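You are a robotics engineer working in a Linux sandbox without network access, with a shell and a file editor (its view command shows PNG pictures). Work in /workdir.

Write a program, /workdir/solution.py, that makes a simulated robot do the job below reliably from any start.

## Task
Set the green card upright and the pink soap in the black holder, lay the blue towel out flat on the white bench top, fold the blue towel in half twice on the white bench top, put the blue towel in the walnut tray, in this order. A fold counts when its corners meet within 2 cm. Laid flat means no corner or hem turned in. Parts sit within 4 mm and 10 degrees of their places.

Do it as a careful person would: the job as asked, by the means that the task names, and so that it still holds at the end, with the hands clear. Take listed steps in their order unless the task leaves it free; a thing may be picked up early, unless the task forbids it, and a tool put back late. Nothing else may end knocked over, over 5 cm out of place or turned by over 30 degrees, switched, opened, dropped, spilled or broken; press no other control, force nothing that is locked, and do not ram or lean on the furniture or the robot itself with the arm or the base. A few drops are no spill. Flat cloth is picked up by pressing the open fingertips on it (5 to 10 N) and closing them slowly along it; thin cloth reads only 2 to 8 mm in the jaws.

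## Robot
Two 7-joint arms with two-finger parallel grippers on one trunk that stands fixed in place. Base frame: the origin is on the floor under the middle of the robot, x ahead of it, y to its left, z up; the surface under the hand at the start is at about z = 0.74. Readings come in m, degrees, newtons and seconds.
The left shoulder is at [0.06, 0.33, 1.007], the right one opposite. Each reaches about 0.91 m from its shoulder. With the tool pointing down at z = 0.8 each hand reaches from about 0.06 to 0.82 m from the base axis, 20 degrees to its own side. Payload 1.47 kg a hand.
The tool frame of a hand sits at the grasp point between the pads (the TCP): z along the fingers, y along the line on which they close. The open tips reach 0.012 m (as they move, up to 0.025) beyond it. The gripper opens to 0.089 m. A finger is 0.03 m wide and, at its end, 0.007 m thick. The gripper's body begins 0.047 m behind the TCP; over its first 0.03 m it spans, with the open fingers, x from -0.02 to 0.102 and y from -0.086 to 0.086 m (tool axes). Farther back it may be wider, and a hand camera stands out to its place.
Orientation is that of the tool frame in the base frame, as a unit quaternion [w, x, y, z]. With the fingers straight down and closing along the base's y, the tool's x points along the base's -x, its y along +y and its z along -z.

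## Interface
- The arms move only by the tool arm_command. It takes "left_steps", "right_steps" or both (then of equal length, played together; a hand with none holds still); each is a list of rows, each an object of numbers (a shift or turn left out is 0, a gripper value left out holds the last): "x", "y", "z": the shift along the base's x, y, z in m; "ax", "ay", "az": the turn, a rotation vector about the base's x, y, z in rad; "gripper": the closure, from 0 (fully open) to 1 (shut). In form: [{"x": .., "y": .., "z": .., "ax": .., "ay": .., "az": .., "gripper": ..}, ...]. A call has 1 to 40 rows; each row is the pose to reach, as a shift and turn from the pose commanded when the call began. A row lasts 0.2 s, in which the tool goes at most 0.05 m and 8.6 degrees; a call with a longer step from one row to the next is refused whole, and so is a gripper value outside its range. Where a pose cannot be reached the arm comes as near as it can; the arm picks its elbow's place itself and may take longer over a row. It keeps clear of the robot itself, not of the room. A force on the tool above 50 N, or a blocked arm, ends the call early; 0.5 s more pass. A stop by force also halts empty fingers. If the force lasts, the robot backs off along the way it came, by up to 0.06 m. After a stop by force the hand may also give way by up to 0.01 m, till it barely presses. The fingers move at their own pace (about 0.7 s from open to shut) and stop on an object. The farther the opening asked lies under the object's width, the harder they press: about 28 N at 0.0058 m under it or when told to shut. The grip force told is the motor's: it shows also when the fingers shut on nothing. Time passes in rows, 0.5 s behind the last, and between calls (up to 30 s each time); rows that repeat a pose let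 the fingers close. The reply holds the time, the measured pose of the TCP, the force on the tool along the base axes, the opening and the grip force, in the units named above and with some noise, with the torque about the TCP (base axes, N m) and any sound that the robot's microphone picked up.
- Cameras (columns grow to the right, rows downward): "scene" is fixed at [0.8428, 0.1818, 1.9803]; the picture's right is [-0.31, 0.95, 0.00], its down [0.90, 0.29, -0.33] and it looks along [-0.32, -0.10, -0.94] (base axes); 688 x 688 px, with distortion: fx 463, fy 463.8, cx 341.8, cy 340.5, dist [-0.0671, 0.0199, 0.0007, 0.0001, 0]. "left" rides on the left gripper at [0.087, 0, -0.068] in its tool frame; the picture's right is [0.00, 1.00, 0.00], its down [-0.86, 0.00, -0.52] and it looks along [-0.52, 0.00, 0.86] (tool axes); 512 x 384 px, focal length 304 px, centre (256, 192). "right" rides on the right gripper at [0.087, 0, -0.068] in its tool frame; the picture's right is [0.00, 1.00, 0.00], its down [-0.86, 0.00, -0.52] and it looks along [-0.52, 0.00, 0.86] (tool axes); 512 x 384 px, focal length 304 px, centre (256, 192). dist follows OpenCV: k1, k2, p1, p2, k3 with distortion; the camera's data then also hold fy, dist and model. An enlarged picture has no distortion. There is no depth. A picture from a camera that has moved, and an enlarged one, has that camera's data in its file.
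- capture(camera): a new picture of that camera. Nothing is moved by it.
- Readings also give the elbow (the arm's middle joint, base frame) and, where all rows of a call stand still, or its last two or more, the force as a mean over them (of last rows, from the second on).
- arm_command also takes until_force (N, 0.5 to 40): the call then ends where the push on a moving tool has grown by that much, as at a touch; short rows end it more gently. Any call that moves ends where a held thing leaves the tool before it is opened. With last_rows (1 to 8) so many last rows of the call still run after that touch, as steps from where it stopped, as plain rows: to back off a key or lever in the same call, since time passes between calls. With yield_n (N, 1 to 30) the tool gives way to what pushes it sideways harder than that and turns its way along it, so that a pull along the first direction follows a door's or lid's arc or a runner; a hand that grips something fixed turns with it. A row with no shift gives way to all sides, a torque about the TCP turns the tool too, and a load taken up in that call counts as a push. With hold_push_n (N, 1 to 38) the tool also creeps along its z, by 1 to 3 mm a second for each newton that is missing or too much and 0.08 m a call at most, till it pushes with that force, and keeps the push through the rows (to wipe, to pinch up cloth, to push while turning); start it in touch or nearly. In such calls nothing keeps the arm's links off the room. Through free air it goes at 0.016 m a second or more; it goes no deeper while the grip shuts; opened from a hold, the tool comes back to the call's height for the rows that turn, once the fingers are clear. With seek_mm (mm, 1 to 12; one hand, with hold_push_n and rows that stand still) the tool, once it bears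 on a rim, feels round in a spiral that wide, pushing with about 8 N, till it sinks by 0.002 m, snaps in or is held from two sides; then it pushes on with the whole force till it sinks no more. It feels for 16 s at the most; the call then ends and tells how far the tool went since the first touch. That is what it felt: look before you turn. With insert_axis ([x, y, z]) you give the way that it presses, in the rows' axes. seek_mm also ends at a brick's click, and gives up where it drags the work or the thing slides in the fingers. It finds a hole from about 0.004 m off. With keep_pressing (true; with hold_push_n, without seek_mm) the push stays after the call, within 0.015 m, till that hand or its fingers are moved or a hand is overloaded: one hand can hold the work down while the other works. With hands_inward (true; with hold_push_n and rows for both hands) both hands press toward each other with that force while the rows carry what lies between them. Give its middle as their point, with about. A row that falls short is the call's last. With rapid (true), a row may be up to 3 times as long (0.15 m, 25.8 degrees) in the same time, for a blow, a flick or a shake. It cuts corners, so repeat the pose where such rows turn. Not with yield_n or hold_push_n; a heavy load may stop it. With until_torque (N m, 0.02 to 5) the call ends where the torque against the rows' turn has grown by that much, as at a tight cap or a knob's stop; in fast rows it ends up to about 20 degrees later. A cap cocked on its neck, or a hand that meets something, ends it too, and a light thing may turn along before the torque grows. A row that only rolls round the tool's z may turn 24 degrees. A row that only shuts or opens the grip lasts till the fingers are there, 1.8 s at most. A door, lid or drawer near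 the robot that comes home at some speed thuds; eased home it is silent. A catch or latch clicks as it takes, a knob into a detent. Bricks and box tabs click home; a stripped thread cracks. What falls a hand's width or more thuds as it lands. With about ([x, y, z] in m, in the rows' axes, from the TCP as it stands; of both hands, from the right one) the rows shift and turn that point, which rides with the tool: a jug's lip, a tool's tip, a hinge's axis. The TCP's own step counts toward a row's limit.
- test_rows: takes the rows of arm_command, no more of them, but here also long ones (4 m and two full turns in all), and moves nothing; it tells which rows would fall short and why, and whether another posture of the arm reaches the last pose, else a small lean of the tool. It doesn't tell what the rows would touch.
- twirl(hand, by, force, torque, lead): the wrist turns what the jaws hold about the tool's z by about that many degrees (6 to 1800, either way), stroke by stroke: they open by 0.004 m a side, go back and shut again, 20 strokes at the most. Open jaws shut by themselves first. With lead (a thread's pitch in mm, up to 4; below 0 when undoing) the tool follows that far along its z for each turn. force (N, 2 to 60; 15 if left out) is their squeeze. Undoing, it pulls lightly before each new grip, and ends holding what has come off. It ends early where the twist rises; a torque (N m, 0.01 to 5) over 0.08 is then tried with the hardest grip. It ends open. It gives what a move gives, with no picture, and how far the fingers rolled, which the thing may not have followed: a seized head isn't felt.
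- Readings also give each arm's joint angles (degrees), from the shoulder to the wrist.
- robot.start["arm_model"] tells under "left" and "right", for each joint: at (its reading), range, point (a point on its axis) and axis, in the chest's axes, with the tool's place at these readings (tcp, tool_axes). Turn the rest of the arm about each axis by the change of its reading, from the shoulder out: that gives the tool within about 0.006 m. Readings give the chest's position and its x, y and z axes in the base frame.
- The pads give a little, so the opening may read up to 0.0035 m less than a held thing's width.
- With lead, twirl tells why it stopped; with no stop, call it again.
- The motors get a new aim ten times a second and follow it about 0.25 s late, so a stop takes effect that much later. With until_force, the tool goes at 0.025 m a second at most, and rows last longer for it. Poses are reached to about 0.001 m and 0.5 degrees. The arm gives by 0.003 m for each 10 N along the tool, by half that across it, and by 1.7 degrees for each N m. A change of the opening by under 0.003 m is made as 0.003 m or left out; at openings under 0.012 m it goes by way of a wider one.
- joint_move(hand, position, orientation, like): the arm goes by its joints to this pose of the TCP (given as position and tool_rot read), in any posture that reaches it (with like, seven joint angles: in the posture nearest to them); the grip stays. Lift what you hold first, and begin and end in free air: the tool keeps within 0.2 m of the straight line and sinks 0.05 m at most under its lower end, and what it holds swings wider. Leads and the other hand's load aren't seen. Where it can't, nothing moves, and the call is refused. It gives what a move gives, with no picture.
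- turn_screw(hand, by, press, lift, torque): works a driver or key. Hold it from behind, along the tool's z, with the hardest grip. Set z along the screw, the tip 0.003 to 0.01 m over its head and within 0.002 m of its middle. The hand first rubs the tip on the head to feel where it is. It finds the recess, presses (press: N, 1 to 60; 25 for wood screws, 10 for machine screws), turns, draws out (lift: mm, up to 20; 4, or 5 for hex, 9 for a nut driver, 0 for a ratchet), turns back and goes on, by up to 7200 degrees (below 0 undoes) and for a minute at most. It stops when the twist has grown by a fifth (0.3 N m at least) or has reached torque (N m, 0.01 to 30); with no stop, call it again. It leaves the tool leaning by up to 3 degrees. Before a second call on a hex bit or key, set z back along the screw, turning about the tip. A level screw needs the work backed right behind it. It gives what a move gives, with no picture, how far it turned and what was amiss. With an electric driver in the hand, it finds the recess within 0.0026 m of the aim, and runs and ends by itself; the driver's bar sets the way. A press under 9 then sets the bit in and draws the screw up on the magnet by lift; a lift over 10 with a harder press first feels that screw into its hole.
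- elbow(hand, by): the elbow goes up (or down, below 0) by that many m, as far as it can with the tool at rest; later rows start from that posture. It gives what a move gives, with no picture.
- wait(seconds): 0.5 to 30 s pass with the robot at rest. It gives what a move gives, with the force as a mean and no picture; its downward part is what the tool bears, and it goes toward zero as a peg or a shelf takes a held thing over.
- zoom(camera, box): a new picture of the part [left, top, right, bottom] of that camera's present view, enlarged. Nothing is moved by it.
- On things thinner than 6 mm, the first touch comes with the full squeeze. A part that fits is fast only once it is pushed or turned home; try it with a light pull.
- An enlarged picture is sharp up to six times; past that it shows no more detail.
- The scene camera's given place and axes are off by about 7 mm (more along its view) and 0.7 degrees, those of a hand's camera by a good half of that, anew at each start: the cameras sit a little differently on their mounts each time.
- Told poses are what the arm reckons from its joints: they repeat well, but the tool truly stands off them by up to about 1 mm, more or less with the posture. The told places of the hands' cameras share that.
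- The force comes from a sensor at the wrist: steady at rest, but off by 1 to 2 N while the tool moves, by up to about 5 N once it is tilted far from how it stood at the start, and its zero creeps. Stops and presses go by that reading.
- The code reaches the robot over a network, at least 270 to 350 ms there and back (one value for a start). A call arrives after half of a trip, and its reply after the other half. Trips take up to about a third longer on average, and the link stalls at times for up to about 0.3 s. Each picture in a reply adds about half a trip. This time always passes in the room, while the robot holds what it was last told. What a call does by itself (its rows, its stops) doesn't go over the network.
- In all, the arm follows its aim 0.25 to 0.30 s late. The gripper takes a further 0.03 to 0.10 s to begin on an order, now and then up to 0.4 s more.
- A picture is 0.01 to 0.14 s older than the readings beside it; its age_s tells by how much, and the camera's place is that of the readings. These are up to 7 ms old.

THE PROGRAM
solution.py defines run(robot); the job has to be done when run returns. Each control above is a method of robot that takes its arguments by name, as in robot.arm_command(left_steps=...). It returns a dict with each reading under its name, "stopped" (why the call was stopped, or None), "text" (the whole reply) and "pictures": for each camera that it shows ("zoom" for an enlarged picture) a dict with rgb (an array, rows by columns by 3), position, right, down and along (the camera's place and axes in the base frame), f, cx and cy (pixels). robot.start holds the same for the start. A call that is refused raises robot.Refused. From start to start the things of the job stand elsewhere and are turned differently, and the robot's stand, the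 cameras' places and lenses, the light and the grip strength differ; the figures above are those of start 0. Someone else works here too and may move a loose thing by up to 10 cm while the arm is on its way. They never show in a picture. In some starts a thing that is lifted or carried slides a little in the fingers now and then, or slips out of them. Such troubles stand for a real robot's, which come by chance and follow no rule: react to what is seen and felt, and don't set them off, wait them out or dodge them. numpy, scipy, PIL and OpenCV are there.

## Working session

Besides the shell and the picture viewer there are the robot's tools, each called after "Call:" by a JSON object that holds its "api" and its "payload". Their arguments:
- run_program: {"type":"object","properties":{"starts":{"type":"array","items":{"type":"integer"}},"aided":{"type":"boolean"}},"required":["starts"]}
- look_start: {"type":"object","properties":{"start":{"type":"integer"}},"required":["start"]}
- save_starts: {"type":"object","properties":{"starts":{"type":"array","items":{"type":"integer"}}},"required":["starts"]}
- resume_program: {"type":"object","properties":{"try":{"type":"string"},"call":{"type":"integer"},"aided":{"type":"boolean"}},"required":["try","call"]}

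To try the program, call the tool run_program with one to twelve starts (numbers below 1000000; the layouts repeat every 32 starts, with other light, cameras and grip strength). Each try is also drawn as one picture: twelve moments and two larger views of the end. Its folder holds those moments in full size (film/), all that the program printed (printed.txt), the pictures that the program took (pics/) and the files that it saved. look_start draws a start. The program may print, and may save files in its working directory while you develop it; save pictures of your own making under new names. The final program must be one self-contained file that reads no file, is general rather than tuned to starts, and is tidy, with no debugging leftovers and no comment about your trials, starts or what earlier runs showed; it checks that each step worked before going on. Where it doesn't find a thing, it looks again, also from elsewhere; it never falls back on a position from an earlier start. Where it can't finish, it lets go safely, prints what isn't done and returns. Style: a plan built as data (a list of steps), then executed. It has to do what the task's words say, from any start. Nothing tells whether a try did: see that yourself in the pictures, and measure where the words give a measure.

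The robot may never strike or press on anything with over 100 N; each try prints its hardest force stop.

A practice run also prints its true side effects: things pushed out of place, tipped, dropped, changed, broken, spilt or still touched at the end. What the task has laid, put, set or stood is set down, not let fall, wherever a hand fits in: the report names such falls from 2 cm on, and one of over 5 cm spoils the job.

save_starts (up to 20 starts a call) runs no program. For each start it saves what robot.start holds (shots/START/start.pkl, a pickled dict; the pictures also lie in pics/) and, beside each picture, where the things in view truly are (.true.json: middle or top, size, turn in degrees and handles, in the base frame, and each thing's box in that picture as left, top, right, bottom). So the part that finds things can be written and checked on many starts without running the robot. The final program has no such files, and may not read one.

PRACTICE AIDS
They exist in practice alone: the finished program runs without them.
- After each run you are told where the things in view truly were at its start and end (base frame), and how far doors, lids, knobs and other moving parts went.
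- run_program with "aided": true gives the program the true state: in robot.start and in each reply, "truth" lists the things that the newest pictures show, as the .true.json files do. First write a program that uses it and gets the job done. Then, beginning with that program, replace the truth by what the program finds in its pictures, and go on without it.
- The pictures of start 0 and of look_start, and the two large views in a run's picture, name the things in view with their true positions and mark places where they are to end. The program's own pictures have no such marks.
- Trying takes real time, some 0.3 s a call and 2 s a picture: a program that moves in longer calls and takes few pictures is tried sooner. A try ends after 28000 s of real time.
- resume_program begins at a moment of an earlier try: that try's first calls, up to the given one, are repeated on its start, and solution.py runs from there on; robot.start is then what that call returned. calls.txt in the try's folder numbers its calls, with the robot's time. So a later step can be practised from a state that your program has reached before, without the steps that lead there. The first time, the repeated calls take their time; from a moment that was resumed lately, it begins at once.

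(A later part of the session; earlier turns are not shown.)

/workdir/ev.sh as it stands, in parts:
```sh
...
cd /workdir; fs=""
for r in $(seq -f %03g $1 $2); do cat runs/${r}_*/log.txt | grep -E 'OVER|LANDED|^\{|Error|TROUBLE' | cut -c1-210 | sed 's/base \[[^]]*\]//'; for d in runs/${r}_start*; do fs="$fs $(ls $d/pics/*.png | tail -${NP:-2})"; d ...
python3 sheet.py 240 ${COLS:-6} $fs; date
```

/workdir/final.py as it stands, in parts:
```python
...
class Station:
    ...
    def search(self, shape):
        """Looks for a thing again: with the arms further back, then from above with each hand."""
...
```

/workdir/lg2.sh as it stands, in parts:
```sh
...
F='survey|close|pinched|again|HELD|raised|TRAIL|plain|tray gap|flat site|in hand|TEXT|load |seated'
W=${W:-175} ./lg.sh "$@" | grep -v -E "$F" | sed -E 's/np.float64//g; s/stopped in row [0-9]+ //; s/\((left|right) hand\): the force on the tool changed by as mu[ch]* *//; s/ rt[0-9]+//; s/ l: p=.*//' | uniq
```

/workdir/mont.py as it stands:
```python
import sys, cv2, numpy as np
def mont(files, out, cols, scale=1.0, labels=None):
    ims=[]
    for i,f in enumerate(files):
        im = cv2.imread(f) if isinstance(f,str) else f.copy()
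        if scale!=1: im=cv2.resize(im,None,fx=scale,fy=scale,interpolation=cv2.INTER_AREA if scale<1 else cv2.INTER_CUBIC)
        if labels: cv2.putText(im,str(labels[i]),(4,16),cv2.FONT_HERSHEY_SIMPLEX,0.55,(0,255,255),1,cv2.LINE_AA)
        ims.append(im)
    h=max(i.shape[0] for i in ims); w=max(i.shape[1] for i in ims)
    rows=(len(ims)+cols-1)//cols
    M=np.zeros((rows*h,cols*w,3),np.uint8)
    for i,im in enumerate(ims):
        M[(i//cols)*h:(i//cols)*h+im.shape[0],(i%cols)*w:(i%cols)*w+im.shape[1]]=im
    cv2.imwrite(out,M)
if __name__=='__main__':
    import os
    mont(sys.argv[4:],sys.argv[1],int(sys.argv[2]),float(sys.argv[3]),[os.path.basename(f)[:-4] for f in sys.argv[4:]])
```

```bash
cd /workdir && for s in 72 93 83 91 95 78 70 71 76 66; do echo "== $s"; awk '/STEP 4/{p=1} /STEP 3/{p=0} p' runs/136_start$s/log.txt | grep -E 'STEP|second fold|OVER|layers|overhang|lag|sides|TROUBLE|FAILED|pull|TRUE top|carrier|plain False' | grep -v 'TRUE layers' | sed -E 's/np.float64//g; s/ rt[0-9]+//; s/ +/ /g; s/([0-9]\.[0-9])[0-9]{6,}/\1/g; s/, /,/g' | uniq | cut -c1-175 | head -${N:-34}; done | head -230
```

```text
== 72
[243] CK 111 STEP 4 fold the blue towel in half
 pull -0.03 -0.007
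 sides [286.6 222.8 291.8 209.4] filled 1.031 yaw -13 [ 0.706 -0.079]
[275] TRUE top-base L,R [[-4,-2],[1,0]] z [3,3,14,20] open 0.5
 layers 130 scene est [[-2,-1],[0,0],[0,0]] 1.9 | true [[1,0]] SPREAD 1.0 top err [6,-1]
 layers 131 scene est [[1,-1],[0,1],[0,1]] 1.9 | true [[-4,-2]] SPREAD 4.1 top err [4,-2]
[275] CK 131 STEP 5 fold the blue towel in half again
 second fold [((16.2),{'right': (0.022,),'left': (16,0)},{'right': 180,'left': 180})]
 OVER rel [[-4,-2],[-4,-67],[-9,-70]] z [3,20,63,77] hands [[-24,-61],[-195,-65]] seen [-6.0,5.0] base [844.0,44.0] [0.0104,0.0068]
 layers 147 right est [[3,18],[3,18],[1,19]] 18.8 | true [[-1,-2],[-2,11],[-4,-9]] SPREAD 20.2 top err [-3,3]
 overhang 8.0
 layers 151 scene est [[1,19],[1,19],[-1,20]] 19.9 | true [[-1,-2],[-1,11],[-4,-9]] SPREAD 20.2 top err [4,-3]
[321] lag 19.9 layers [[0,0],[-1,-2],[-1,11],[-4,-9]] z [3,9,20,27] # [0,3,2,1] SPREAD 20.2 open 0.27 top 0.793
 carrier [((23.0),'left',180),((33.4),'right',180)]
 layers 166 scene est [[1,19],[0,20],[0,20]] 20.4 | true [[-2,-2],[-5,12],[-7,-10]] SPREAD 21.9 top err [5,-1]
[352] lag 20.4 layers [[0,0],[-2,-2],[-5,12],[-7,-10]] z [3,9,20,30] # [0,3,2,1] SPREAD 21.9 open 0.26 top 0.785
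 carrier [((26.1),'left',180),((24.5),'right',180)]
 sides [140.2 205.9 146.6 214.4] filled 1.063 yaw -37 [ 0.688 -0.142]
 plain False
FAILED fold the blue towel in half again
 sides [140.3 206.9 147.1 217.9] filled 1.062 yaw -37 [ 0.69 -0.142]
 plain False
[777] CK 346 STEP 4 fold the blue towel in half
 pull 0.0 0.0
 sides [286.3 212.9 288.4 213.7] filled 1.050 yaw -18 [ 0.719 -0.113]
[819] TRUE top-base L,R [[-15,-7],[-4,0]] z [3,3,11,20] open 0.51
 layers 367 scene est [[-1,-1],[1,0],[1,0]] 2.0 | true [[-4,0]] SPREAD 4.1 top err [8,-1]
 layers 368 scene est [[14,3],[13,5],[11,6]] 14.1 | true [[-15,-7]] SPREAD 16.1 top err [3,-2]
[819] CK 368 STEP 5 fold the blue towel in half again
 second fold [((28.8),{'right': (0.045,)},{'right': 180})]
 OVER rel [[-14,-8],[1,-78],[-9,-88]] z [3,11,70,81] hands [[-42,-72],[-697,304]] seen [1.0,-6.0] base [868.0,5.0] [0.0091,0.04]
 layers 381 right est [[2,29],[-9,49],[-18,52]] 55.2 | true [[-15,-8],[-8,-2],[12,-31]] SPREAD 35.5 top err [-4,-23]
 overhang 5.5
 layers 384 scene est [[56,-25],[36,-1],[34,0]] 60.8 | true [[-16,-7],[-8,-2],[10,-31]] SPREAD 35.5 top err [-49,26]
== 93
[774] CK 331 STEP 4 fold the blue towel in half
 pull -0.19 0.015
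 sides [292.2 218.2 293.7 216.7] filled 1.029 yaw -2 [ 0.535 -0.287]
[812] TRUE top-base L,R [[0,1],[1,2]] z [3,3,11,16] open 0.51
 layers 350 scene est [[0,-1],[2,0],[3,2]] 3.8 | true [[1,2]] SPREAD 2.2 top err [-1,-4]
 layers 351 scene est [[1,-2],[0,-1],[0,-1]] 2.6 | true [[0,1]] SPREAD 1.0 top err [-1,-5]
[812] CK 351 STEP 5 fold the blue towel in half again
 second fold [((17.1),{'right': (0.022,),'left': (16,-40)},{'right': 180,'left': 180})]
 OVER rel [[0,0],[4,-65],[3,-68]] z [3,11,56,76] hands [[-21,-61],[-170,-61]] seen [-0.0,2.0] base [641.0,-138.0] [0.0104,0.0048]
 layers 367 right est [[-1,37],[-7,47],[-9,48]] 49.2 | true [[0,0],[12,-38],[12,-28]] SPREAD 39.6 top err [-6,-23]
 overhang -4.4
 layers 371 scene est [[1,38],[-4,44],[-5,45]] 45.3 | true [[0,0],[10,-38],[11,-28]] SPREAD 39.6 top err [-6,-23]
[857] lag 45.0 layers [[0,0],[0,0],[10,-38],[11,-28]] z [3,10,41,52] # [1,2,0,3] SPREAD 39.6 open 0.24 top 0.792
 carrier [((31.3),'left',180),((15.8),'right',180)]
 layers 385 scene est [[2,16],[1,18],[-1,19]] 18.7 | true [[0,0],[11,27],[12,9]] SPREAD 29.2 top err [-1,-5]
[881] lag 18.6 layers [[0,0],[0,0],[11,27],[12,9]] z [3,8,10,26] # [1,2,3,0] SPREAD 29.2 open 0.29 top 0.77
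 carrier [((134.5),'left',180),((15.8),'right',180)]
 sides [160.3 207.5 161.6 215. ] filled 1.059 yaw -9 [ 0.528 -0.358]
FAILED fold the blue towel in half again
 sides [160.8 209. 161.9 215.1] filled 1.064 yaw -9 [ 0.527 -0.358]
== 83
[233] CK 111 STEP 4 fold the blue towel in half
 pull -0.1 -0.0
 sides [296.6 219.5 292.5 221.1] filled 1.022 yaw 8 [ 0.532 -0.101]
[274] TRUE top-base L,R [[1,-5],[9,3]] z [3,4,10,15] open 0.51
 layers 130 scene est [[-2,0],[0,1],[0,1]] 2.0 | true [[9,3]] SPREAD 9.8 top err [-4,-7]
 layers 131 scene est [[0,-1],[-2,3],[-3,4]] 5.9 | true [[1,-5]] SPREAD 5.4 top err [-4,-6]
[274] CK 131 STEP 5 fold the blue towel in half again
 second fold [((4.5),{'right': (0.022,),'left': (0,0)},{'right': 180,'left': 180})]
 OVER rel [[0,-5],[-3,-68],[7,-68]] z [4,10,57,64] hands [[-16,-65],[-190,-67]] seen [3.0,-1.0] base [620.0,69.0] [0.0093,0.0052]
 layers 147 right est [[11,19],[11,19],[9,20]] 22.0 | true [[1,-6],[9,-5],[0,-23]] SPREAD 23.2 top err [-3,3]
 overhang 1.7
 layers 151 scene est [[8,17],[7,19],[7,19]] 19.9 | true [[1,-6],[9,-5],[0,-23]] SPREAD 23.2 top err [-1,-5]
[314] lag 18.8 layers [[0,0],[1,-6],[9,-5],[0,-23]] z [4,9,24,29] # [1,2,3,0] SPREAD 23.2 open 0.27 top 0.779
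 carrier [((19.9),'left',180),((16.2),'right',180)]
 layers 165 scene est [[6,16],[6,16],[4,17]] 17.4 | true [[-2,-4],[5,-3],[-2,-20]] SPREAD 20.1 top err [-2,-6]
[341] lag 16.9 layers [[0,0],[-2,-4],[5,-3],[-2,-20]] z [3,9,22,29] # [1,2,3,0] SPREAD 20.1 open 0.25 top 0.787
 carrier [((20.3),'left',180),((16.1),'right',180)]
 sides [134.3 193.2 141.4 226.1] filled 1.072 yaw -2 [ 0.534 -0.183]
FAILED fold the blue towel in half again
 sides [136.1 194.2 141.4 227.7] filled 1.073 yaw -2 [ 0.535 -0.183]
[1041] CK 437 STEP 4 fold the blue towel in half
 pull -0.11 -0.0
 sides [294.6 220.5 294.3 217.6] filled 1.026 yaw 6 [ 0.529 -0.106]
[1075] TRUE top-base L,R [[-1,-5],[12,1]] z [11,15,3,3] open 0.51
 layers 456 scene est [[0,0],[0,0],[1,2]] 2.2 | true [[12,1]] SPREAD 12.2 top err [-5,-6]
 layers 457 scene est [[1,0],[0,1],[-2,3]] 3.9 | true [[-1,-5]] SPREAD 5.0 top err [-3,-5]
[1075] CK 457 STEP 5 fold the blue towel in half again
 second fold [((4.4),{'right': (0.022,),'left': (0,0)},{'right': 180,'left': 180})]
 OVER rel [[-1,-5],[-8,-68],[2,-68]] z [3,15,57,72] hands [[-16,-64],[-187,-64]] seen [3.0,-1.0] base [620.0,62.0] [0.0107,0.0119]
 layers 473 right est [[13,17],[11,18],[11,18]] 21.3 | true [[1,-4],[5,-1],[-3,-20]] SPREAD 20.9 top err [-4,4]
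 overhang 3.6
 layers 477 scene est [[8,17],[8,17],[6,18]] 19.4 | true [[1,-4],[5,-1],[-3,-20]] SPREAD 20.9 top err [-2,-4]
[1114] lag 18.3 layers [[0,0],[1,-4],[5,-1],[-3,-20]] z [3,12,21,29] # [2,1,0,3] SPREAD 20.9 open 0.27 top 0.781
 carrier [((19.9),'left',180),((16.2),'right',180)]
== 91
[369] CK 169 STEP 4 fold the blue towel in half
 pull -0.15 0.018
 sides [293.6 216.8 287.6 215.9] filled 1.030 yaw -3 [ 0.52 -0.213]
[410] TRUE top-base L,R [[2,-2],[-1,0]] z [15,12,3,3] open 0.51
 layers 188 scene est [[3,1],[3,1],[4,2]] 4.4 | true [[-1,0]] SPREAD 1.0 top err [-5,4]
 layers 189 scene est [[2,-1],[2,-1],[0,0]] 1.9 | true [[2,-2]] SPREAD 2.8 top err [-5,1]
[410] CK 189 STEP 5 fold the blue towel in half again
 second fold [((6.8),{'right': (0.022,),'left': (8,-40)},{'right': 180,'left': 0})]
 OVER rel [[2,-2],[0,-66],[1,-65]] z [3,12,55,67] hands [[-20,-62],[-177,-58]] seen [0.0,3.0] base [634.0,-77.0] [0.0087,0.0048]
TROUBLE the top layer of the towel is not smooth
 sides [118.8 215.8 128.3 213.4] filled 1.078 yaw -9 [ 0.518 -0.128]
 plain False
FAILED fold the blue towel in half again
 sides [119.8 215.6 129.7 215.5] filled 1.078 yaw -9 [ 0.516 -0.127]
 plain False
[771] CK 321 STEP 4 fold the blue towel in half
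 pull -0.16 0.026
 sides [292.1 217.6 288.1 213.8] filled 1.026 yaw 4 [ 0.522 -0.207]
[811] TRUE top-base L,R [[3,0],[-1,3]] z [3,4,11,21] open 0.51
 layers 340 scene est [[3,-3],[5,-3],[6,-1]] 6.0 | true [[-1,3]] SPREAD 3.2 top err [-7,4]
 layers 341 scene est [[1,-2],[0,0],[0,0]] 2.3 | true [[3,0]] SPREAD 3.0 top err [-4,1]
[811] CK 341 STEP 5 fold the blue towel in half again
 second fold [((8.2),{'right': (0.022,),'left': (8,-20)},{'right': 180,'left': 180})]
 OVER rel [[3,0],[5,-64],[1,-65]] z [4,9,55,78] hands [[-18,-60],[-179,-60]] seen [3.0,3.0] base [615.0,-54.0] [0.0103,0.008]
 layers 357 right est [[6,15],[6,15],[4,17]] 17.2 | true [[3,0],[6,21],[5,2]] SPREAD 21.6 top err [-5,4]
 overhang 19.2
 layers 362 scene est [[4,8],[4,8],[3,10]] 10.1 | true [[3,0],[7,21],[5,2]] SPREAD 21.6 top err [-5,8]
[858] lag 9.6 layers [[0,0],[3,0],[7,21],[5,2]] z [3,8,12,27] # [1,2,3,0] SPREAD 21.6 open 0.28 top 0.776
 sides [148.1 213.8 152.2 215.4] filled 1.085 yaw 5 [ 0.515 -0.121]
 layers 366 scene est [[4,11],[4,11],[2,13]] 12.9 | true [[3,0],[7,21],[5,2]] SPREAD 21.6 top err [-4,5]
FAILED fold the blue towel in half again
 sides [148.2 215.2 154.1 217.2] filled 1.085 yaw 5 [ 0.513 -0.12 ]
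== 95
[299] CK 134 STEP 4 fold the blue towel in half
 pull -0.11 -0.004
 sides [295.3 219.7 293.3 218.9] filled 1.032 yaw -5 [0.52 0.271]
[332] TRUE top-base L,R [[0,1],[-5,2]] z [3,3,9,20] open 0.51
 layers 153 scene est [[4,-2],[4,-2],[5,0]] 5.0 | true [[-5,2]] SPREAD 5.4 top err [2,-9]
 layers 154 scene est [[0,-1],[0,-1],[-2,1]] 1.9 | true [[0,1]] SPREAD 1.0 top err [6,-10]
[332] CK 154 STEP 5 fold the blue towel in half again
 second fold [((7.9),{'left': (0.022,),'right': (8,0)},{'left': 180,'right': 180})]
 OVER rel [[0,1],[1,-67],[-2,-67]] z [3,9,58,74] hands [[-20,-63],[-192,-63]] seen [0.0,0.0] base [638.0,417.0] [0.0103,0.0049]
TROUBLE the top layer of the towel is not smooth
 sides [125.7 216.8 135.6 217.6] filled 1.072 yaw -6 [0.527 0.35 ]
 plain False
FAILED fold the blue towel in half again
 sides [125.9 220.3 135.5 217.6] filled 1.078 yaw -6 [0.527 0.353]
 plain False
[679] CK 302 STEP 4 fold the blue towel in half
 pull -0.1 -0.0
 sides [296.7 217.3 294.5 216.9] filled 1.038 yaw -6 [0.525 0.268]
[715] TRUE top-base L,R [[-2,3],[0,0]] z [3,11,18,12] open 0.52
 layers 322 scene est [[-2,-2],[0,-1],[1,1]] 3.9 | true [[0,0]] SPREAD 0.0 top err [3,-8]
 layers 323 scene est [[1,-1],[1,-1],[-1,0]] 1.9 | true [[-2,3]] SPREAD 3.6 top err [5,-7]
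[715] CK 323 STEP 5 fold the blue towel in half again
 second fold [((8.0),{'left': (0.022,),'right': (8,0)},{'left': 180,'right': 180})]
 OVER rel [[-2,3],[-3,-67],[0,-65]] z [3,12,67,73] hands [[-24,-61],[-191,-63]] seen [-6.0,4.0] base [646.0,412.0] [0.0118,0.0095]
 layers 339 left est [[3,0],[-2,13],[-3,14]] 15.0 | true [[-2,3],[-1,9],[2,-6]] SPREAD 15.0 top err [-3,1]
 overhang 4.8
 layers 343 scene est [[-2,12],[-3,14],[-3,14]] 14.5 | true [[-2,3],[-1,9],[2,-6]] SPREAD 15.0 top err [5,-8]
[754] lag 14.1 layers [[0,0],[-2,3],[-1,9],[2,-6]] z [3,9,20,21] # [0,3,2,1] SPREAD 15.0 open 0.27 top 0.776
 carrier [((18.7),'left',180),((732.2),'right',180)]
 layers 358 scene est [[-2,11],[-3,12],[-5,13]] 13.9 | true [[-2,2],[-1,7],[1,-7]] SPREAD 14.0 top err [5,-8]
[783] lag 13.1 layers [[0,0],[-2,2],[-1,7],[1,-7]] z [3,9,19,21] # [0,3,2,1] SPREAD 14.0 open 0.26 top 0.777
 sides [139.6 211.3 149.8 216.8] filled 1.091 yaw -8 [0.527 0.27 ]
 layers 362 scene est [[-2,11],[-3,12],[-4,13]] 14.0 | true [[-2,2],[-1,7],[1,-7]] SPREAD 14.0 top err [5,-8]
[783] CK 362 STEP 6 put the blue towel in the walnut t
== 78
[259] CK 116 STEP 4 fold the blue towel in half
 pull -0.19 -0.008
 sides [295.1 214.9 293.9 216.2] filled 1.039 yaw -3 [ 0.544 -0.047]
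[299] TRUE top-base L,R [[0,-2],[0,0]] z [4,8,17,15] open 0.51
 layers 135 scene est [[-1,0],[1,1],[2,3]] 3.8 | true [[0,0]] SPREAD 0.0 top err [1,-3]
 layers 136 scene est [[2,0],[1,2],[-1,3]] 3.8 | true [[0,-2]] SPREAD 2.0 top err [-1,-1]
[299] CK 137 STEP 5 fold the blue towel in half again
 second fold [((3.9),{'right': (0.022,),'left': (0,0)},{'right': 180,'left': 180})]
 OVER rel [[-1,-1],[-3,-64],[-3,-67]] z [4,15,65,79] hands [[-22,-64],[-194,-68]] seen [-4.0,1.0] base [655.0,97.0] [0.0076,0.0072]
 layers 153 right est [[10,24],[2,37],[2,37]] 37.6 | true [[0,-1],[-3,8],[-3,-31]] SPREAD 39.1 top err [-6,0]
 overhang 5.5
 layers 157 scene est [[6,30],[3,36],[1,38]] 37.8 | true [[0,-1],[-3,8],[-3,-31]] SPREAD 39.1 top err [0,-1]
[340] lag 37.7 layers [[0,0],[0,-1],[-3,8],[-3,-31]] z [4,11,16,21] # [0,3,2,1] SPREAD 39.1 open 0.27 top 0.784
 carrier [((19.4),'left',180),((16.7),'right',180)]
 layers 172 scene est [[4,26],[0,35],[-2,36]] 35.8 | true [[1,0],[-3,9],[-1,-27]] SPREAD 36.0 top err [-1,-1]
[369] lag 35.8 layers [[0,0],[1,0],[-3,9],[-1,-27]] z [4,11,17,22] # [0,3,2,1] SPREAD 36.0 open 0.26 top 0.78
 layers 175 left est [[7,23],[0,35],[0,35]] 34.7 | true [[1,0],[-3,9],[-1,-27]] SPREAD 36.0 top err [-4,0]
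 layers 180 left est [[3,16],[-4,26],[-5,27]] 27.4 | true [[1,0],[-4,9],[1,-20]] SPREAD 29.1 top err [-2,2]
 layers 185 left est [[3,10],[-4,20],[-6,21]] 22.1 | true [[1,0],[-4,9],[0,-14]] SPREAD 23.1 top err [-1,0]
 layers 190 left est [[2,7],[-6,20],[-7,21]] 22.4 | true [[1,0],[-4,10],[2,-10]] SPREAD 20.4 top err [-1,-1]
 layers 195 left est [[1,6],[-8,21],[-9,22]] 23.8 | true [[0,0],[-6,13],[1,-6]] SPREAD 19.6 top err [0,-4]
 sides [138.8 209.4 149.6 211.1] filled 1.092 yaw 7 [ 0.541 -0.029]
 layers 200 scene est [[-1,17],[-2,18],[-4,20]] 19.9 | true [[0,0],[-3,14],[-1,-6]] SPREAD 19.6 top err [1,-3]
FAILED fold the blue towel in half again
 sides [140.2 210.1 151.5 211.3] filled 1.091 yaw 7 [ 0.54 -0.03]
[686] CK 301 STEP 4 fold the blue towel in half
 pull -0.19 -0.0
 sides [295.7 215.6 291.9 216.5] filled 1.039 yaw -2 [ 0.545 -0.043]
[730] TRUE top-base L,R [[2,-1],[2,0]] z [6,7,13,13] open 0.52
 layers 321 scene est [[0,0],[0,0],[1,2]] 2.2 | true [[2,0]] SPREAD 2.0 top err [1,-1]
 layers 322 scene est [[1,-1],[0,0],[-1,1]] 3.7 | true [[2,-1]] SPREAD 2.2 top err [-1,-2]
[730] CK 323 STEP 5 fold the blue towel in half again
 second fold [((3.8),{'right': (0.022,),'left': (0,0)},{'right': 180,'left': 180})]
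 OVER rel [[1,0],[3,-70],[3,-69]] z [6,13,57,70] hands [[-19,-66],[-191,-70]] seen [-0.0,0.0] base [652.0,103.0] [0.0096,0.006]
== 70
[281] CK 124 STEP 4 fold the blue towel in half
 pull -0.15 -0.006
 sides [292.6 215.6 290.5 217.4] filled 1.023 yaw -8 [0.528 0.2 ]
[320] TRUE top-base L,R [[2,-1],[4,4]] z [16,9,3,10] open 0.52
 layers 143 scene est [[-4,-2],[0,-1],[1,1]] 5.7 | true [[4,4]] SPREAD 5.0 top err [-6,7]
 layers 144 scene est [[1,-2],[0,0],[-1,1]] 3.8 | true [[2,-1]] SPREAD 2.2 top err [-5,4]
[320] CK 144 STEP 5 fold the blue towel in half again
 second fold [((6.3),{'left': (0.022,),'right': (8,0)},{'left': 180,'right': 180})]
TROUBLE stopped in row 7 (left hand): the arm was blocked (arm near the other arm); the commanded pose is now the measured one
 sides [291. 215.5 288.4 215.6] filled 1.023 yaw -8 [0.529 0.201]
[346] TRUE top-base L,R [[2,-1],[4,4]] z [16,9,3,10] open 0.52
FAILED fold the blue towel in half again
 sides [292.3 215.7 289.1 217.3] filled 1.026 yaw -8 [0.529 0.2 ]
[346] TRUE top-base L,R [[2,-1],[4,4]] z [16,9,3,10] open 0.52
 layers 156 scene est [[-3,-2],[1,0],[1,2]] 5.7 | true [[4,4]] SPREAD 5.0 top err [-6,7]
 layers 157 scene est [[1,0],[1,0],[-1,1]] 1.9 | true [[2,-1]] SPREAD 2.2 top err [-5,3]
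[346] CK 157 STEP 5 fold the blue towel in half again
 second fold [((6.2),{'left': (0.022,),'right': (8,0)},{'left': 180,'right': 180})]
 OVER rel [[2,0],[2,-70],[6,-71]] z [3,9,68,77] hands [[-19,-64],[-185,-66]] seen [1.0,-0.0] base [657.0,327.0] [0.0121,0.0085]
 layers 173 left est [[2,14],[1,16],[1,16]] 15.7 | true [[2,0],[4,3],[3,-15]] SPREAD 17.3 top err [-3,1]
 overhang 2.3
 layers 177 scene est [[1,15],[0,17],[-2,18]] 17.8 | true [[2,0],[4,3],[3,-15]] SPREAD 17.3 top err [-5,3]
[386] lag 17.7 layers [[0,0],[2,0],[4,3],[3,-15]] z [3,9,17,22] # [2,1,0,3] SPREAD 17.3 open 0.27 top 0.778
 carrier [((18.7),'left',180),((381.3),'right',180)]
 layers 192 scene est [[-1,17],[-1,17],[-2,19]] 18.7 | true [[2,-1],[4,1],[6,-15]] SPREAD 16.3 top err [-5,2]
[415] lag 18.6 layers [[0,0],[2,-1],[4,1],[6,-15]] z [3,9,17,23] # [2,1,0,3] SPREAD 16.3 open 0.26 top 0.776
 carrier [((18.9),'left',180),((128.2),'right',180)]
 sides [137.1 205.2 140.2 215.8] filled 1.090 yaw -11 [0.514 0.135]
 layers 208 scene est [[0,16],[0,16],[-2,17]] 16.8 | true [[2,-2],[4,0],[5,-14]] SPREAD 15.1 top err [-6,2]
[442] CK 208 STEP 6 put the blue towel in the walnut t
 carrier [((26.9),'left',180),((24.5),'right',180)]
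 layers 222 scene est [[0,13],[-1,14],[-3,15]] 15.4 | true [[2,-1],[5,2],[5,-8]] SPREAD 10.2 top err [-6,3]
[472] tray lag 15.2 layers [[0,0],[2,-1],[5,2],[5,-8]] z [8,14,22,28] # [2,1,0,3] SPREAD 10.2 open 0.25 top 0.787
 layers 224 left est [[3,5],[0,10],[0,10]] 9.8 | true [[2,-1],[5,2],[5,-8]] SPREAD 10.2 top err [-2,0]
== 71
```

```bash
cd /workdir && cat t42.py; python3 t42.py | tail -70
```

```text
import glob,re,ast,numpy as np
rows=[]
for f in sorted(glob.glob('runs/*/log.txt')):
    run=f.split('/')[1]
    if int(run[:3])<100: continue
    last=None; over=None
    for l in open(f):
        m=re.search(r'TRUE top-base L,R (\[\[.*?\]\]) z (\[.*?\])',l)
        if m: last=ast.literal_eval(m[1]); zz=ast.literal_eval(m[2]); over=None
        m=re.search(r'OVER rel (\[\[.*?\]\]).*(\[[0-9., ]*\])\s*$',l)
        if m: over=m[1],m[2]
        m=re.search(r'layers \d+ (left|right) est .* true (\[\[.*?\]\]) SPREAD ([0-9.]+)',l)
        if m and over and last:
            t=ast.literal_eval(m[2])
            if len(t)==3: rows.append((last[1][1],t[1][1]-t[2][1],run,last,zz,t,m[3],over[1]))
            over=None
for r in sorted(rows): print(*r)
0 15 136_start95 [[-2, 3], [0, 0]] [3, 11, 18, 12] [[-2, 3], [-1, 9], [2, -6]] 15.0 [0.0118, 0.0095]
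0 19 136_start71 [[7, -1], [3, 0]] [12, 11, 3, 4] [[7, -1], [9, 13], [10, -6]] 19.1 [0.0096, 0.0084]
0 19 136_start78 [[2, -1], [2, 0]] [6, 7, 13, 13] [[2, 0], [0, 7], [-1, -12]] 19.0 [0.0096, 0.006]
0 20 136_start72 [[-4, -2], [1, 0]] [3, 3, 14, 20] [[-1, -2], [-2, 11], [-4, -9]] 20.2 [0.0104, 0.0068]
0 29 136_start72 [[-15, -7], [-4, 0]] [3, 3, 11, 20] [[-15, -8], [-8, -2], [12, -31]] 35.5 [0.0091, 0.04]
0 39 136_start78 [[0, -2], [0, 0]] [4, 8, 17, 15] [[0, -1], [-3, 8], [-3, -31]] 39.1 [0.0076, 0.0072]
1 19 136_start83 [[-1, -5], [12, 1]] [11, 15, 3, 3] [[1, -4], [5, -1], [-3, -20]] 20.9 [0.0107, 0.0119]
1 24 136_start66 [[1, -2], [7, 1]] [4, 3, 12, 16] [[3, -2], [0, 7], [1, -17]] 24.0 [0.0101, 0.0089]
2 -10 136_start93 [[0, 1], [1, 2]] [3, 3, 11, 16] [[0, 0], [12, -38], [12, -28]] 39.6 [0.0104, 0.0048]
3 15 132_start31 [[-4, 1], [3, 3]] [16, 13, 3, 8] [[-3, 2], [-6, 17], [-6, 2]] 18.4 [0.0119, 0.0063]
3 18 136_start66 [[1, 0], [11, 3]] [3, 4, 10, 14] [[1, 0], [6, 0], [0, -18]] 19.0 [0.0091, 0.0091]
3 18 136_start83 [[1, -5], [9, 3]] [3, 4, 10, 15] [[1, -6], [9, -5], [0, -23]] 23.2 [0.0093, 0.0052]
3 19 136_start91 [[3, 0], [-1, 3]] [3, 4, 11, 21] [[3, 0], [6, 21], [5, 2]] 21.6 [0.0103, 0.008]
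4 16 132_start6 [[-4, 4], [0, 4]] [25, 8, 3, 11] [[-4, 4], [-4, 8], [-6, -8]] 16.5 [0.0144, 0.0067]
4 18 132_start10 [[-7, -3], [-2, 4]] [6, 3, 16, 18] [[-5, -2], [4, 11], [6, -7]] 18.1 [0.0109, 0.0112]
4 18 132_start6 [[1, 1], [4, 4]] [3, 7, 14, 10] [[1, 1], [2, 4], [3, -14]] 18.0 [0.0125, 0.0064]
4 18 136_start70 [[2, -1], [4, 4]] [16, 9, 3, 10] [[2, 0], [4, 3], [3, -15]] 17.3 [0.0121, 0.0085]
4 20 136_start76 [[1, 0], [4, 4]] [3, 6, 15, 12] [[1, 1], [10, 8], [8, -12]] 20.0 [0.0109, 0.0104]
5 16 132_start19 [[-2, 1], [2, 5]] [20, 14, 3, 8] [[-2, 1], [-5, 4], [-3, -12]] 16.1 [0.0072, 0.0084]
5 16 132_start27 [[-3, 3], [2, 5]] [4, 3, 13, 18] [[-3, 3], [-4, 32], [-7, 16]] 32.4 [0.0141, 0.0072]
5 16 132_start31 [[-4, 2], [3, 5]] [4, 10, 14, 9] [[-4, 3], [-9, 10], [-5, -6]] 16.5 [0.0077, 0.0088]
6 12 113_start6 [[-1, 2], [5, 6]] [13, 9, 3, 3] [[-1, 2], [-4, 23], [-4, 11]] 23.0 [0.0077, 0.0096]
6 18 112_start14 [[2, 5], [0, 6]] [12, 14, 4, 5] [[2, 4], [1, 9], [-4, -9]] 18.7 [0.012, 0.0087]
7 15 132_start10 [[-7, 2], [2, 7]] [15, 15, 4, 9] [[-7, 3], [5, -6], [3, -21]] 26.0 [0.0136, 0.01]
7 18 132_start28 [[-8, 1], [-1, 7]] [3, 3, 14, 15] [[-7, 0], [-1, 1], [2, -17]] 19.3 [0.0128, 0.01]
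8 17 132_start7 [[1, 2], [4, 8]] [3, 7, 13, 11] [[0, 2], [10, 2], [8, -15]] 18.7 [0.0108, 0.0048]
8 26 112_start3 [[-6, 3], [0, 8]] [3, 3, 14, 10] [[-6, 3], [1, 2], [2, -24]] 28.2 [0.0056, 0.0036]
```

```bash
cd /workdir && for d in runs/12[0-9]_* runs/13[0-6]_*; do [ -f $d/log.txt ] && grep -E '^\[[0-9]+ rt[0-9]+\] (tray )?lag |STEP 5|STEP 6|TRUE layers|layers [0-9]+ (left|right)' $d/log.txt | python3 -c "
import sys,re,ast
out=[]
for l in sys.stdin:
    if 'STEP 5' in l: out.append('\n  $d'.replace('runs/','')); continue
    if 'STEP 6' in l: out.append('|TRAY'); continue
    m=re.search(r'layers (\[\[.*?\]\]) z',l)
    if m: a=ast.literal_eval(m.group(1))[1:]; t='E' if ' lag ' in l else 'c'
    else:
        m=re.search(r'true (\[\[.*?\]\]) SP',l)
        if not m: continue
        a=ast.literal_eval(m.group(1)); t='h'
    if len(a)!=3: continue
    s='(%d,%d,%d)'%(a[0][1],a[1][1],a[1][1]-a[2][1])
    if not out or not out[-1].endswith(s): out.append(t+s)
print(*out,end='')
"; done | cut -c1-200
```

```text
  132_start10 h(-2,11,18) |TRAY E(-1,13,14) 
  132_start10 h(3,-6,15) E(-7,-14,19) h(-7,-12,17) h(-7,-10,17) h(-7,-8,16) c(-5,-8,17)
  132_start19 h(1,4,16) |TRAY E(-2,-1,10)
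  132_start27 h(3,32,16)
  132_start28 h(0,1,18) E(0,-1,15) c(1,-2,13) |TRAY E(0,-2,8)
  132_start29 
  132_start29 
  132_start29 
  132_start29 
  132_start29 
  132_start29 
  132_start29 
  132_start29 
  132_start29 
  132_start29
  132_start31 h(2,17,15) E(2,18,15) |TRAY E(-2,14,11) 
  132_start31 h(3,10,16) E(2,6,13) |TRAY E(0,4,8) c(0,4,7)
  132_start6 h(4,8,16) E(4,9,17) E(3,7,14) c(2,5,10) |TRAY E(0,1,7) 
  132_start6 h(1,4,18) E(1,3,17) c(1,0,11) |TRAY E(1,-1,8)
  132_start7 h(2,2,17) E(1,3,18) h(1,-11,-15) h(2,-7,-12) c(2,-8,-12) |TRAY E(-1,6,12) h(-1,7,10) c(-2,7,10)
  136_start66 h(-2,7,24) E(-3,4,23) c(-7,1,20) 
  136_start66 h(0,0,18) E(0,1,16) c(1,2,16) |TRAY
  136_start70 
  136_start70 h(0,3,18) E(-1,1,16) c(-2,0,14) |TRAY E(-1,2,10)
  136_start71 
  136_start71 h(-1,13,19) E(-1,14,20) E(-1,16,20) c(-2,16,19) |TRAY E(0,20,17) h(-1,22,13)
  136_start72 h(-2,11,20) E(-2,12,22) c(-37,-28,3) c(-37,-28,4) 
  136_start72 h(-8,-2,29) E(-7,-2,29)
  136_start76 h(1,8,20) E(1,9,17) c(0,9,14) |TRAY E(-3,8,13)
  136_start78 h(-1,8,39) E(0,9,36) h(0,9,29) h(0,9,23) h(0,10,20) h(0,13,19) c(0,14,20) c(38,54,31) 
  136_start78 h(0,7,19) E(0,6,16) c(0,6,13) |TRAY E(2,9,12)
  136_start83 h(-6,-5,18) E(-4,-3,17) c(-8,-8,14) 
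  136_start83 h(-4,-1,19) E(-3,0,17) c(-2,3,13) |TRAY E(1,6,13)
  136_start91 c(-2,-67,0) 
  136_start91 h(0,21,19)
  136_start93 h(0,-38,-10) E(0,27,18) c(29,0,-12) c(-63,71,61)
  136_start95 c(1,-59,-7) 
  136_start95 h(3,9,15) E(2,7,14) |TRAY E(-4,-1,9)
```

```bash
cd /workdir && grep -n -A14 'CK 189 STEP 5' runs/136_start91/log.txt | cut -c1-210; ls runs/136_start91/pics | grep -E '^(19|20|21)[0-9].*png' | tr '\n' ' '; echo; ls runs/136_start95/pics | grep -E '^(15|16|17)[0-9].*png' | tr '\n' ' '; echo;  ls runs/136_start93/pics | grep -E '^(35|36|37)[0-9].*png' | tr '\n' ' '
```

```text
105:[410 rt753] CK 189 STEP 5 fold the blue towel in half again
106-[410 rt754] look 190 area 0.50 open 0.51 | 0.0 #0 d220 | 0.0 #0 d4 | 0.0 #2 d1 | 0.3 #2 d220
107-  tray gap 0.0797778975639641
108-[410 rt756] look 191 area 0.50 open 0.51 | 0.0 #0 d220 | 0.0 #0 d4 | 0.0 #2 d2 | 0.3 #2 d220
109-  second fold [(np.float64(6.8), {'right': (0.022,), 'left': (8, -40)}, {'right': 180, 'left': 0})]
110-  close 193 left doubt 0.0 moved [-1. -5.] #0 d219.6
111-  close 194 right doubt 0.9 moved [ 5. -4.] #3 d2.0
112-[428.7 rt784] pinched lean [14, 16]  l: p=[ 0.448 -0.33   0.75 ] F=[-0.9 -0.5  8.2] o=0.0048 r: p=[ 0.606 -0.324  0.746] F=[ 0.3 -1.4  7.1] o=0.0092
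113-  close 198 left none
114-  close 199 right doubt 0.0 moved [-1. -4.] #2 d2.2
115-  OVER rel [[2, -2], [0, -66], [1, -65]] z [3, 12, 55, 67] hands [[-20, -62], [-177, -58]] seen [0.0, 3.0] base [634.0, -77.0] [0.0087, 0.0048]
116-TROUBLE the top layer of the towel is not smooth
117-  survey {'card': [510, 19], 'lder': [492, 41], 'soap': [479, 57], 'tray': [606, -553]}
118-[445 rt832] look 208 area 0.22 open 0.24 | 1.8 #2 d215 | 3.3 #3 d67 | 3.3 #1 d1 | 5.4 #3 d233
119-  sides [118.8 215.8 128.3 213.4] filled 1.078 yaw -9 [ 0.518 -0.128]
193_scene.png 202_zoom.png 203_zoom.png 204_zoom.png 205_zoom.png 207_zoom.png 208_zoom.png 214_zoom.png 215_zoom.png 217_left.png 
150_zoom.png 156_scene.png 164_zoom.png 165_zoom.png 166_zoom.png 167_zoom.png 169_zoom.png 170_zoom.png 176_zoom.png 177_zoom.png 179_left.png 
353_zoom.png 354_zoom.png 355_zoom.png 356_zoom.png 358_zoom.png 359_zoom.png 365_scene.png 373_zoom.png 374_zoom.png 375_zoom.png 376_zoom.png 378_zoom.png 379_zoom.png 
```

```bash
cd /workdir && python3 sheet.py 260 5 'runs/136_start91/pics/20[2-8]*.png' 'runs/136_start95/pics/16[4-9]*.png' 'runs/136_start95/pics/17[0-7]*.png' 'runs/136_start93/pics/37[3-9]*.png'; cat sheet.py; grep -n '' runs/136_start91/calls.txt | sed -n '195,210p' | cut -c1-150
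```

```text
import sys,glob
from mont import *
pat=sys.argv[1:]; fs=[]
H=int(pat.pop(0)); cols=int(pat.pop(0))
for p in pat: fs+=[f for f in sorted(glob.glob(p)) if '/000_' not in f]
ims=[cv2.imread(f) for f in fs]
ims=[cv2.resize(i,(int(i.shape[1]*H/i.shape[0]),H),interpolation=cv2.INTER_AREA) for i in ims]
mont(ims,'v/a.png',cols,1,[f.split('/')[1].split('start')[-1]+':'+f.split('/')[-1][:-4] for f in fs])
195:195 424.8 s arm_command
196:196 428.7 s arm_command
197:197 432.2 s arm_command
198:198 432.6 s zoom
199:199 433.2 s zoom
200:200 435.5 s arm_command
201:201 435.9 s capture
202:202 437.7 s arm_command
203:203 440.1 s arm_command
204:204 440.5 s zoom
205:205 444.8 s arm_command
206:206 445.1 s zoom
207:207 446.0 s zoom
208:208 446.8 s zoom
209:209 447.5 s zoom
210:210 448.2 s zoom
```

View /workdir/v/a.png

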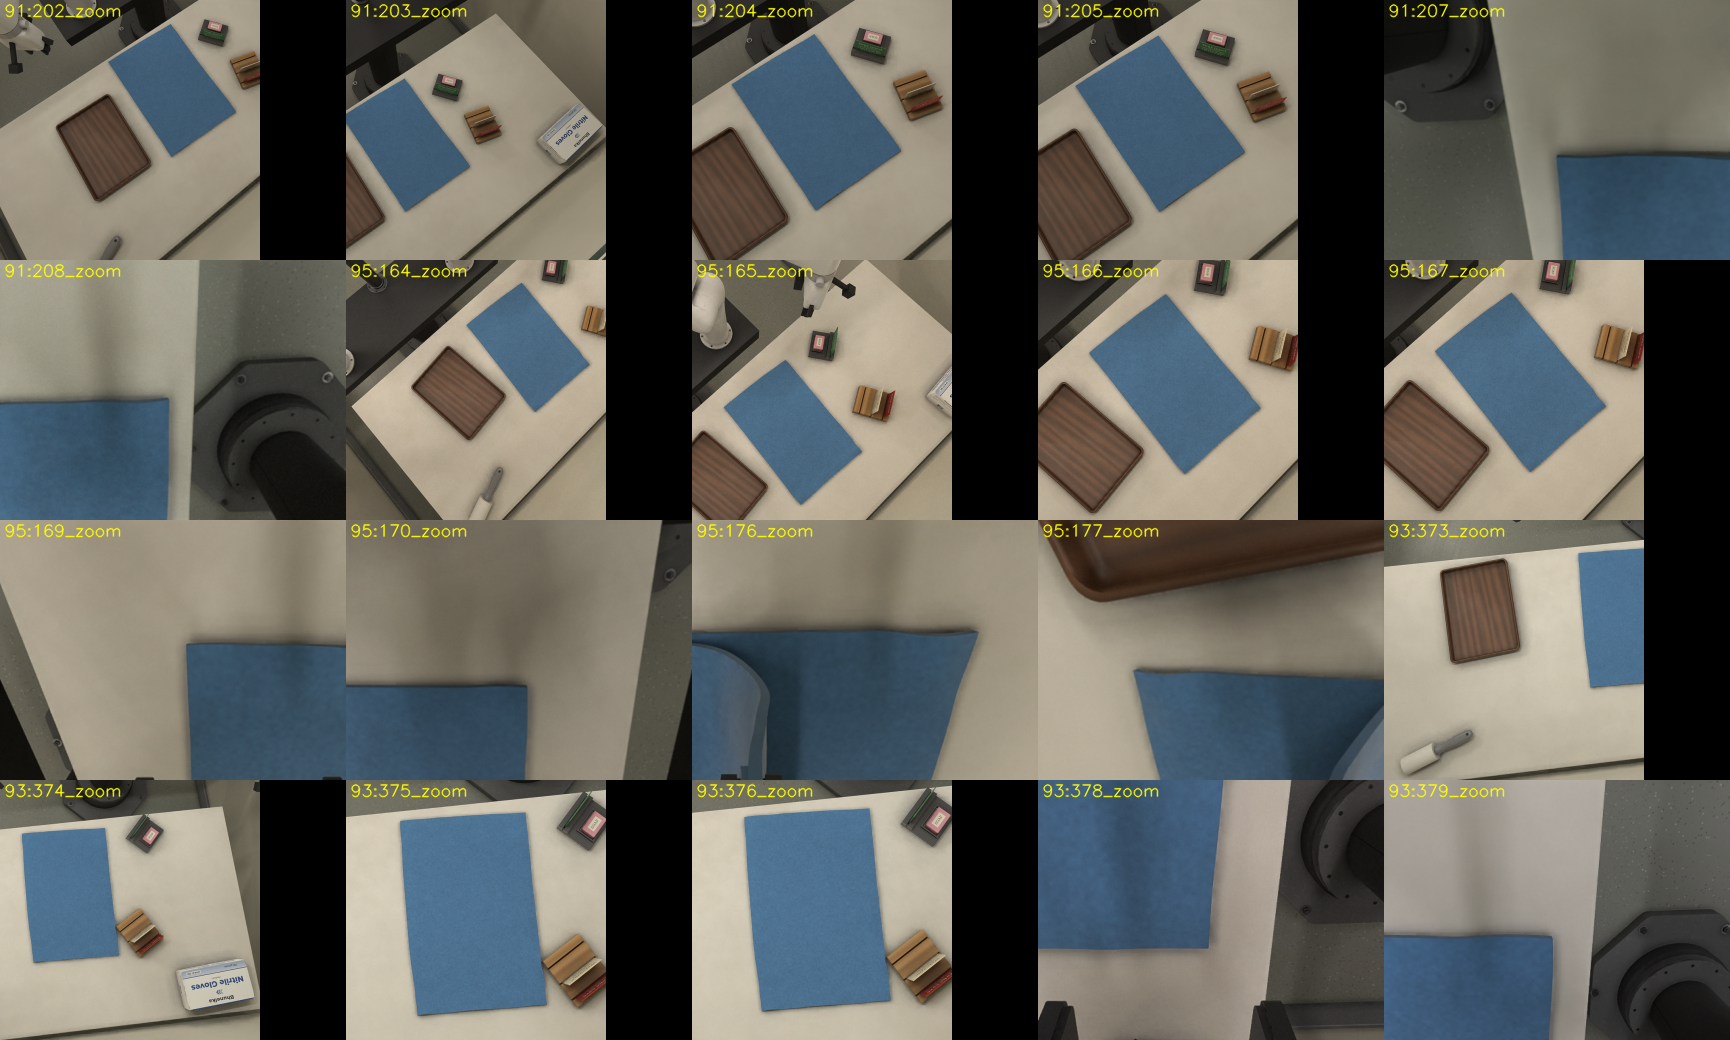

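```bash
cd /workdir && cat > pc.py <<'E'
# pc.py H COLS run:first-last ...  -> sheet of the pictures made by those calls
import sys,glob
from mont import *
a=sys.argv[1:]; H=int(a.pop(0)); cols=int(a.pop(0)); ims=[]; names=[]
for spec in a:
    run,rs=spec.split(':'); d=glob.glob('runs/'+run.replace('_','_start'))[0]
    calls=[int(l.split()[0]) for l in open(d+'/calls.txt') if l.split()[-1] in('zoom','capture')]
    fs=[f for f in sorted(glob.glob(d+'/pics/*.png'),key=lambda f:int(f.split('/')[-1].split('_')[0])) if '/000_' not in f]
    calls=calls[len(calls)-len(fs):] if len(fs)<len(calls) else calls
    for r in rs.split(','):
        lo,hi=(list(map(int,r.split('-')))*2)[:2]
        for c,f in zip(calls,fs):
            if lo<=c<=hi: ims.append(cv2.imread(f)); names.append(f'{run}:{c}')
    print(run,len(calls),len(fs))
ims=[cv2.resize(i,(int(i.shape[1]*H/i.shape[0]),H),interpolation=cv2.INTER_AREA) for i in ims]
mont(ims,'v/a.png',cols,1,names)
E
python3 pc.py 280 5 136_91:198-208 136_95:163-173 136_93:362-371
```

```text
136_91 140 140
136_95 152 152
136_93 183 183
```

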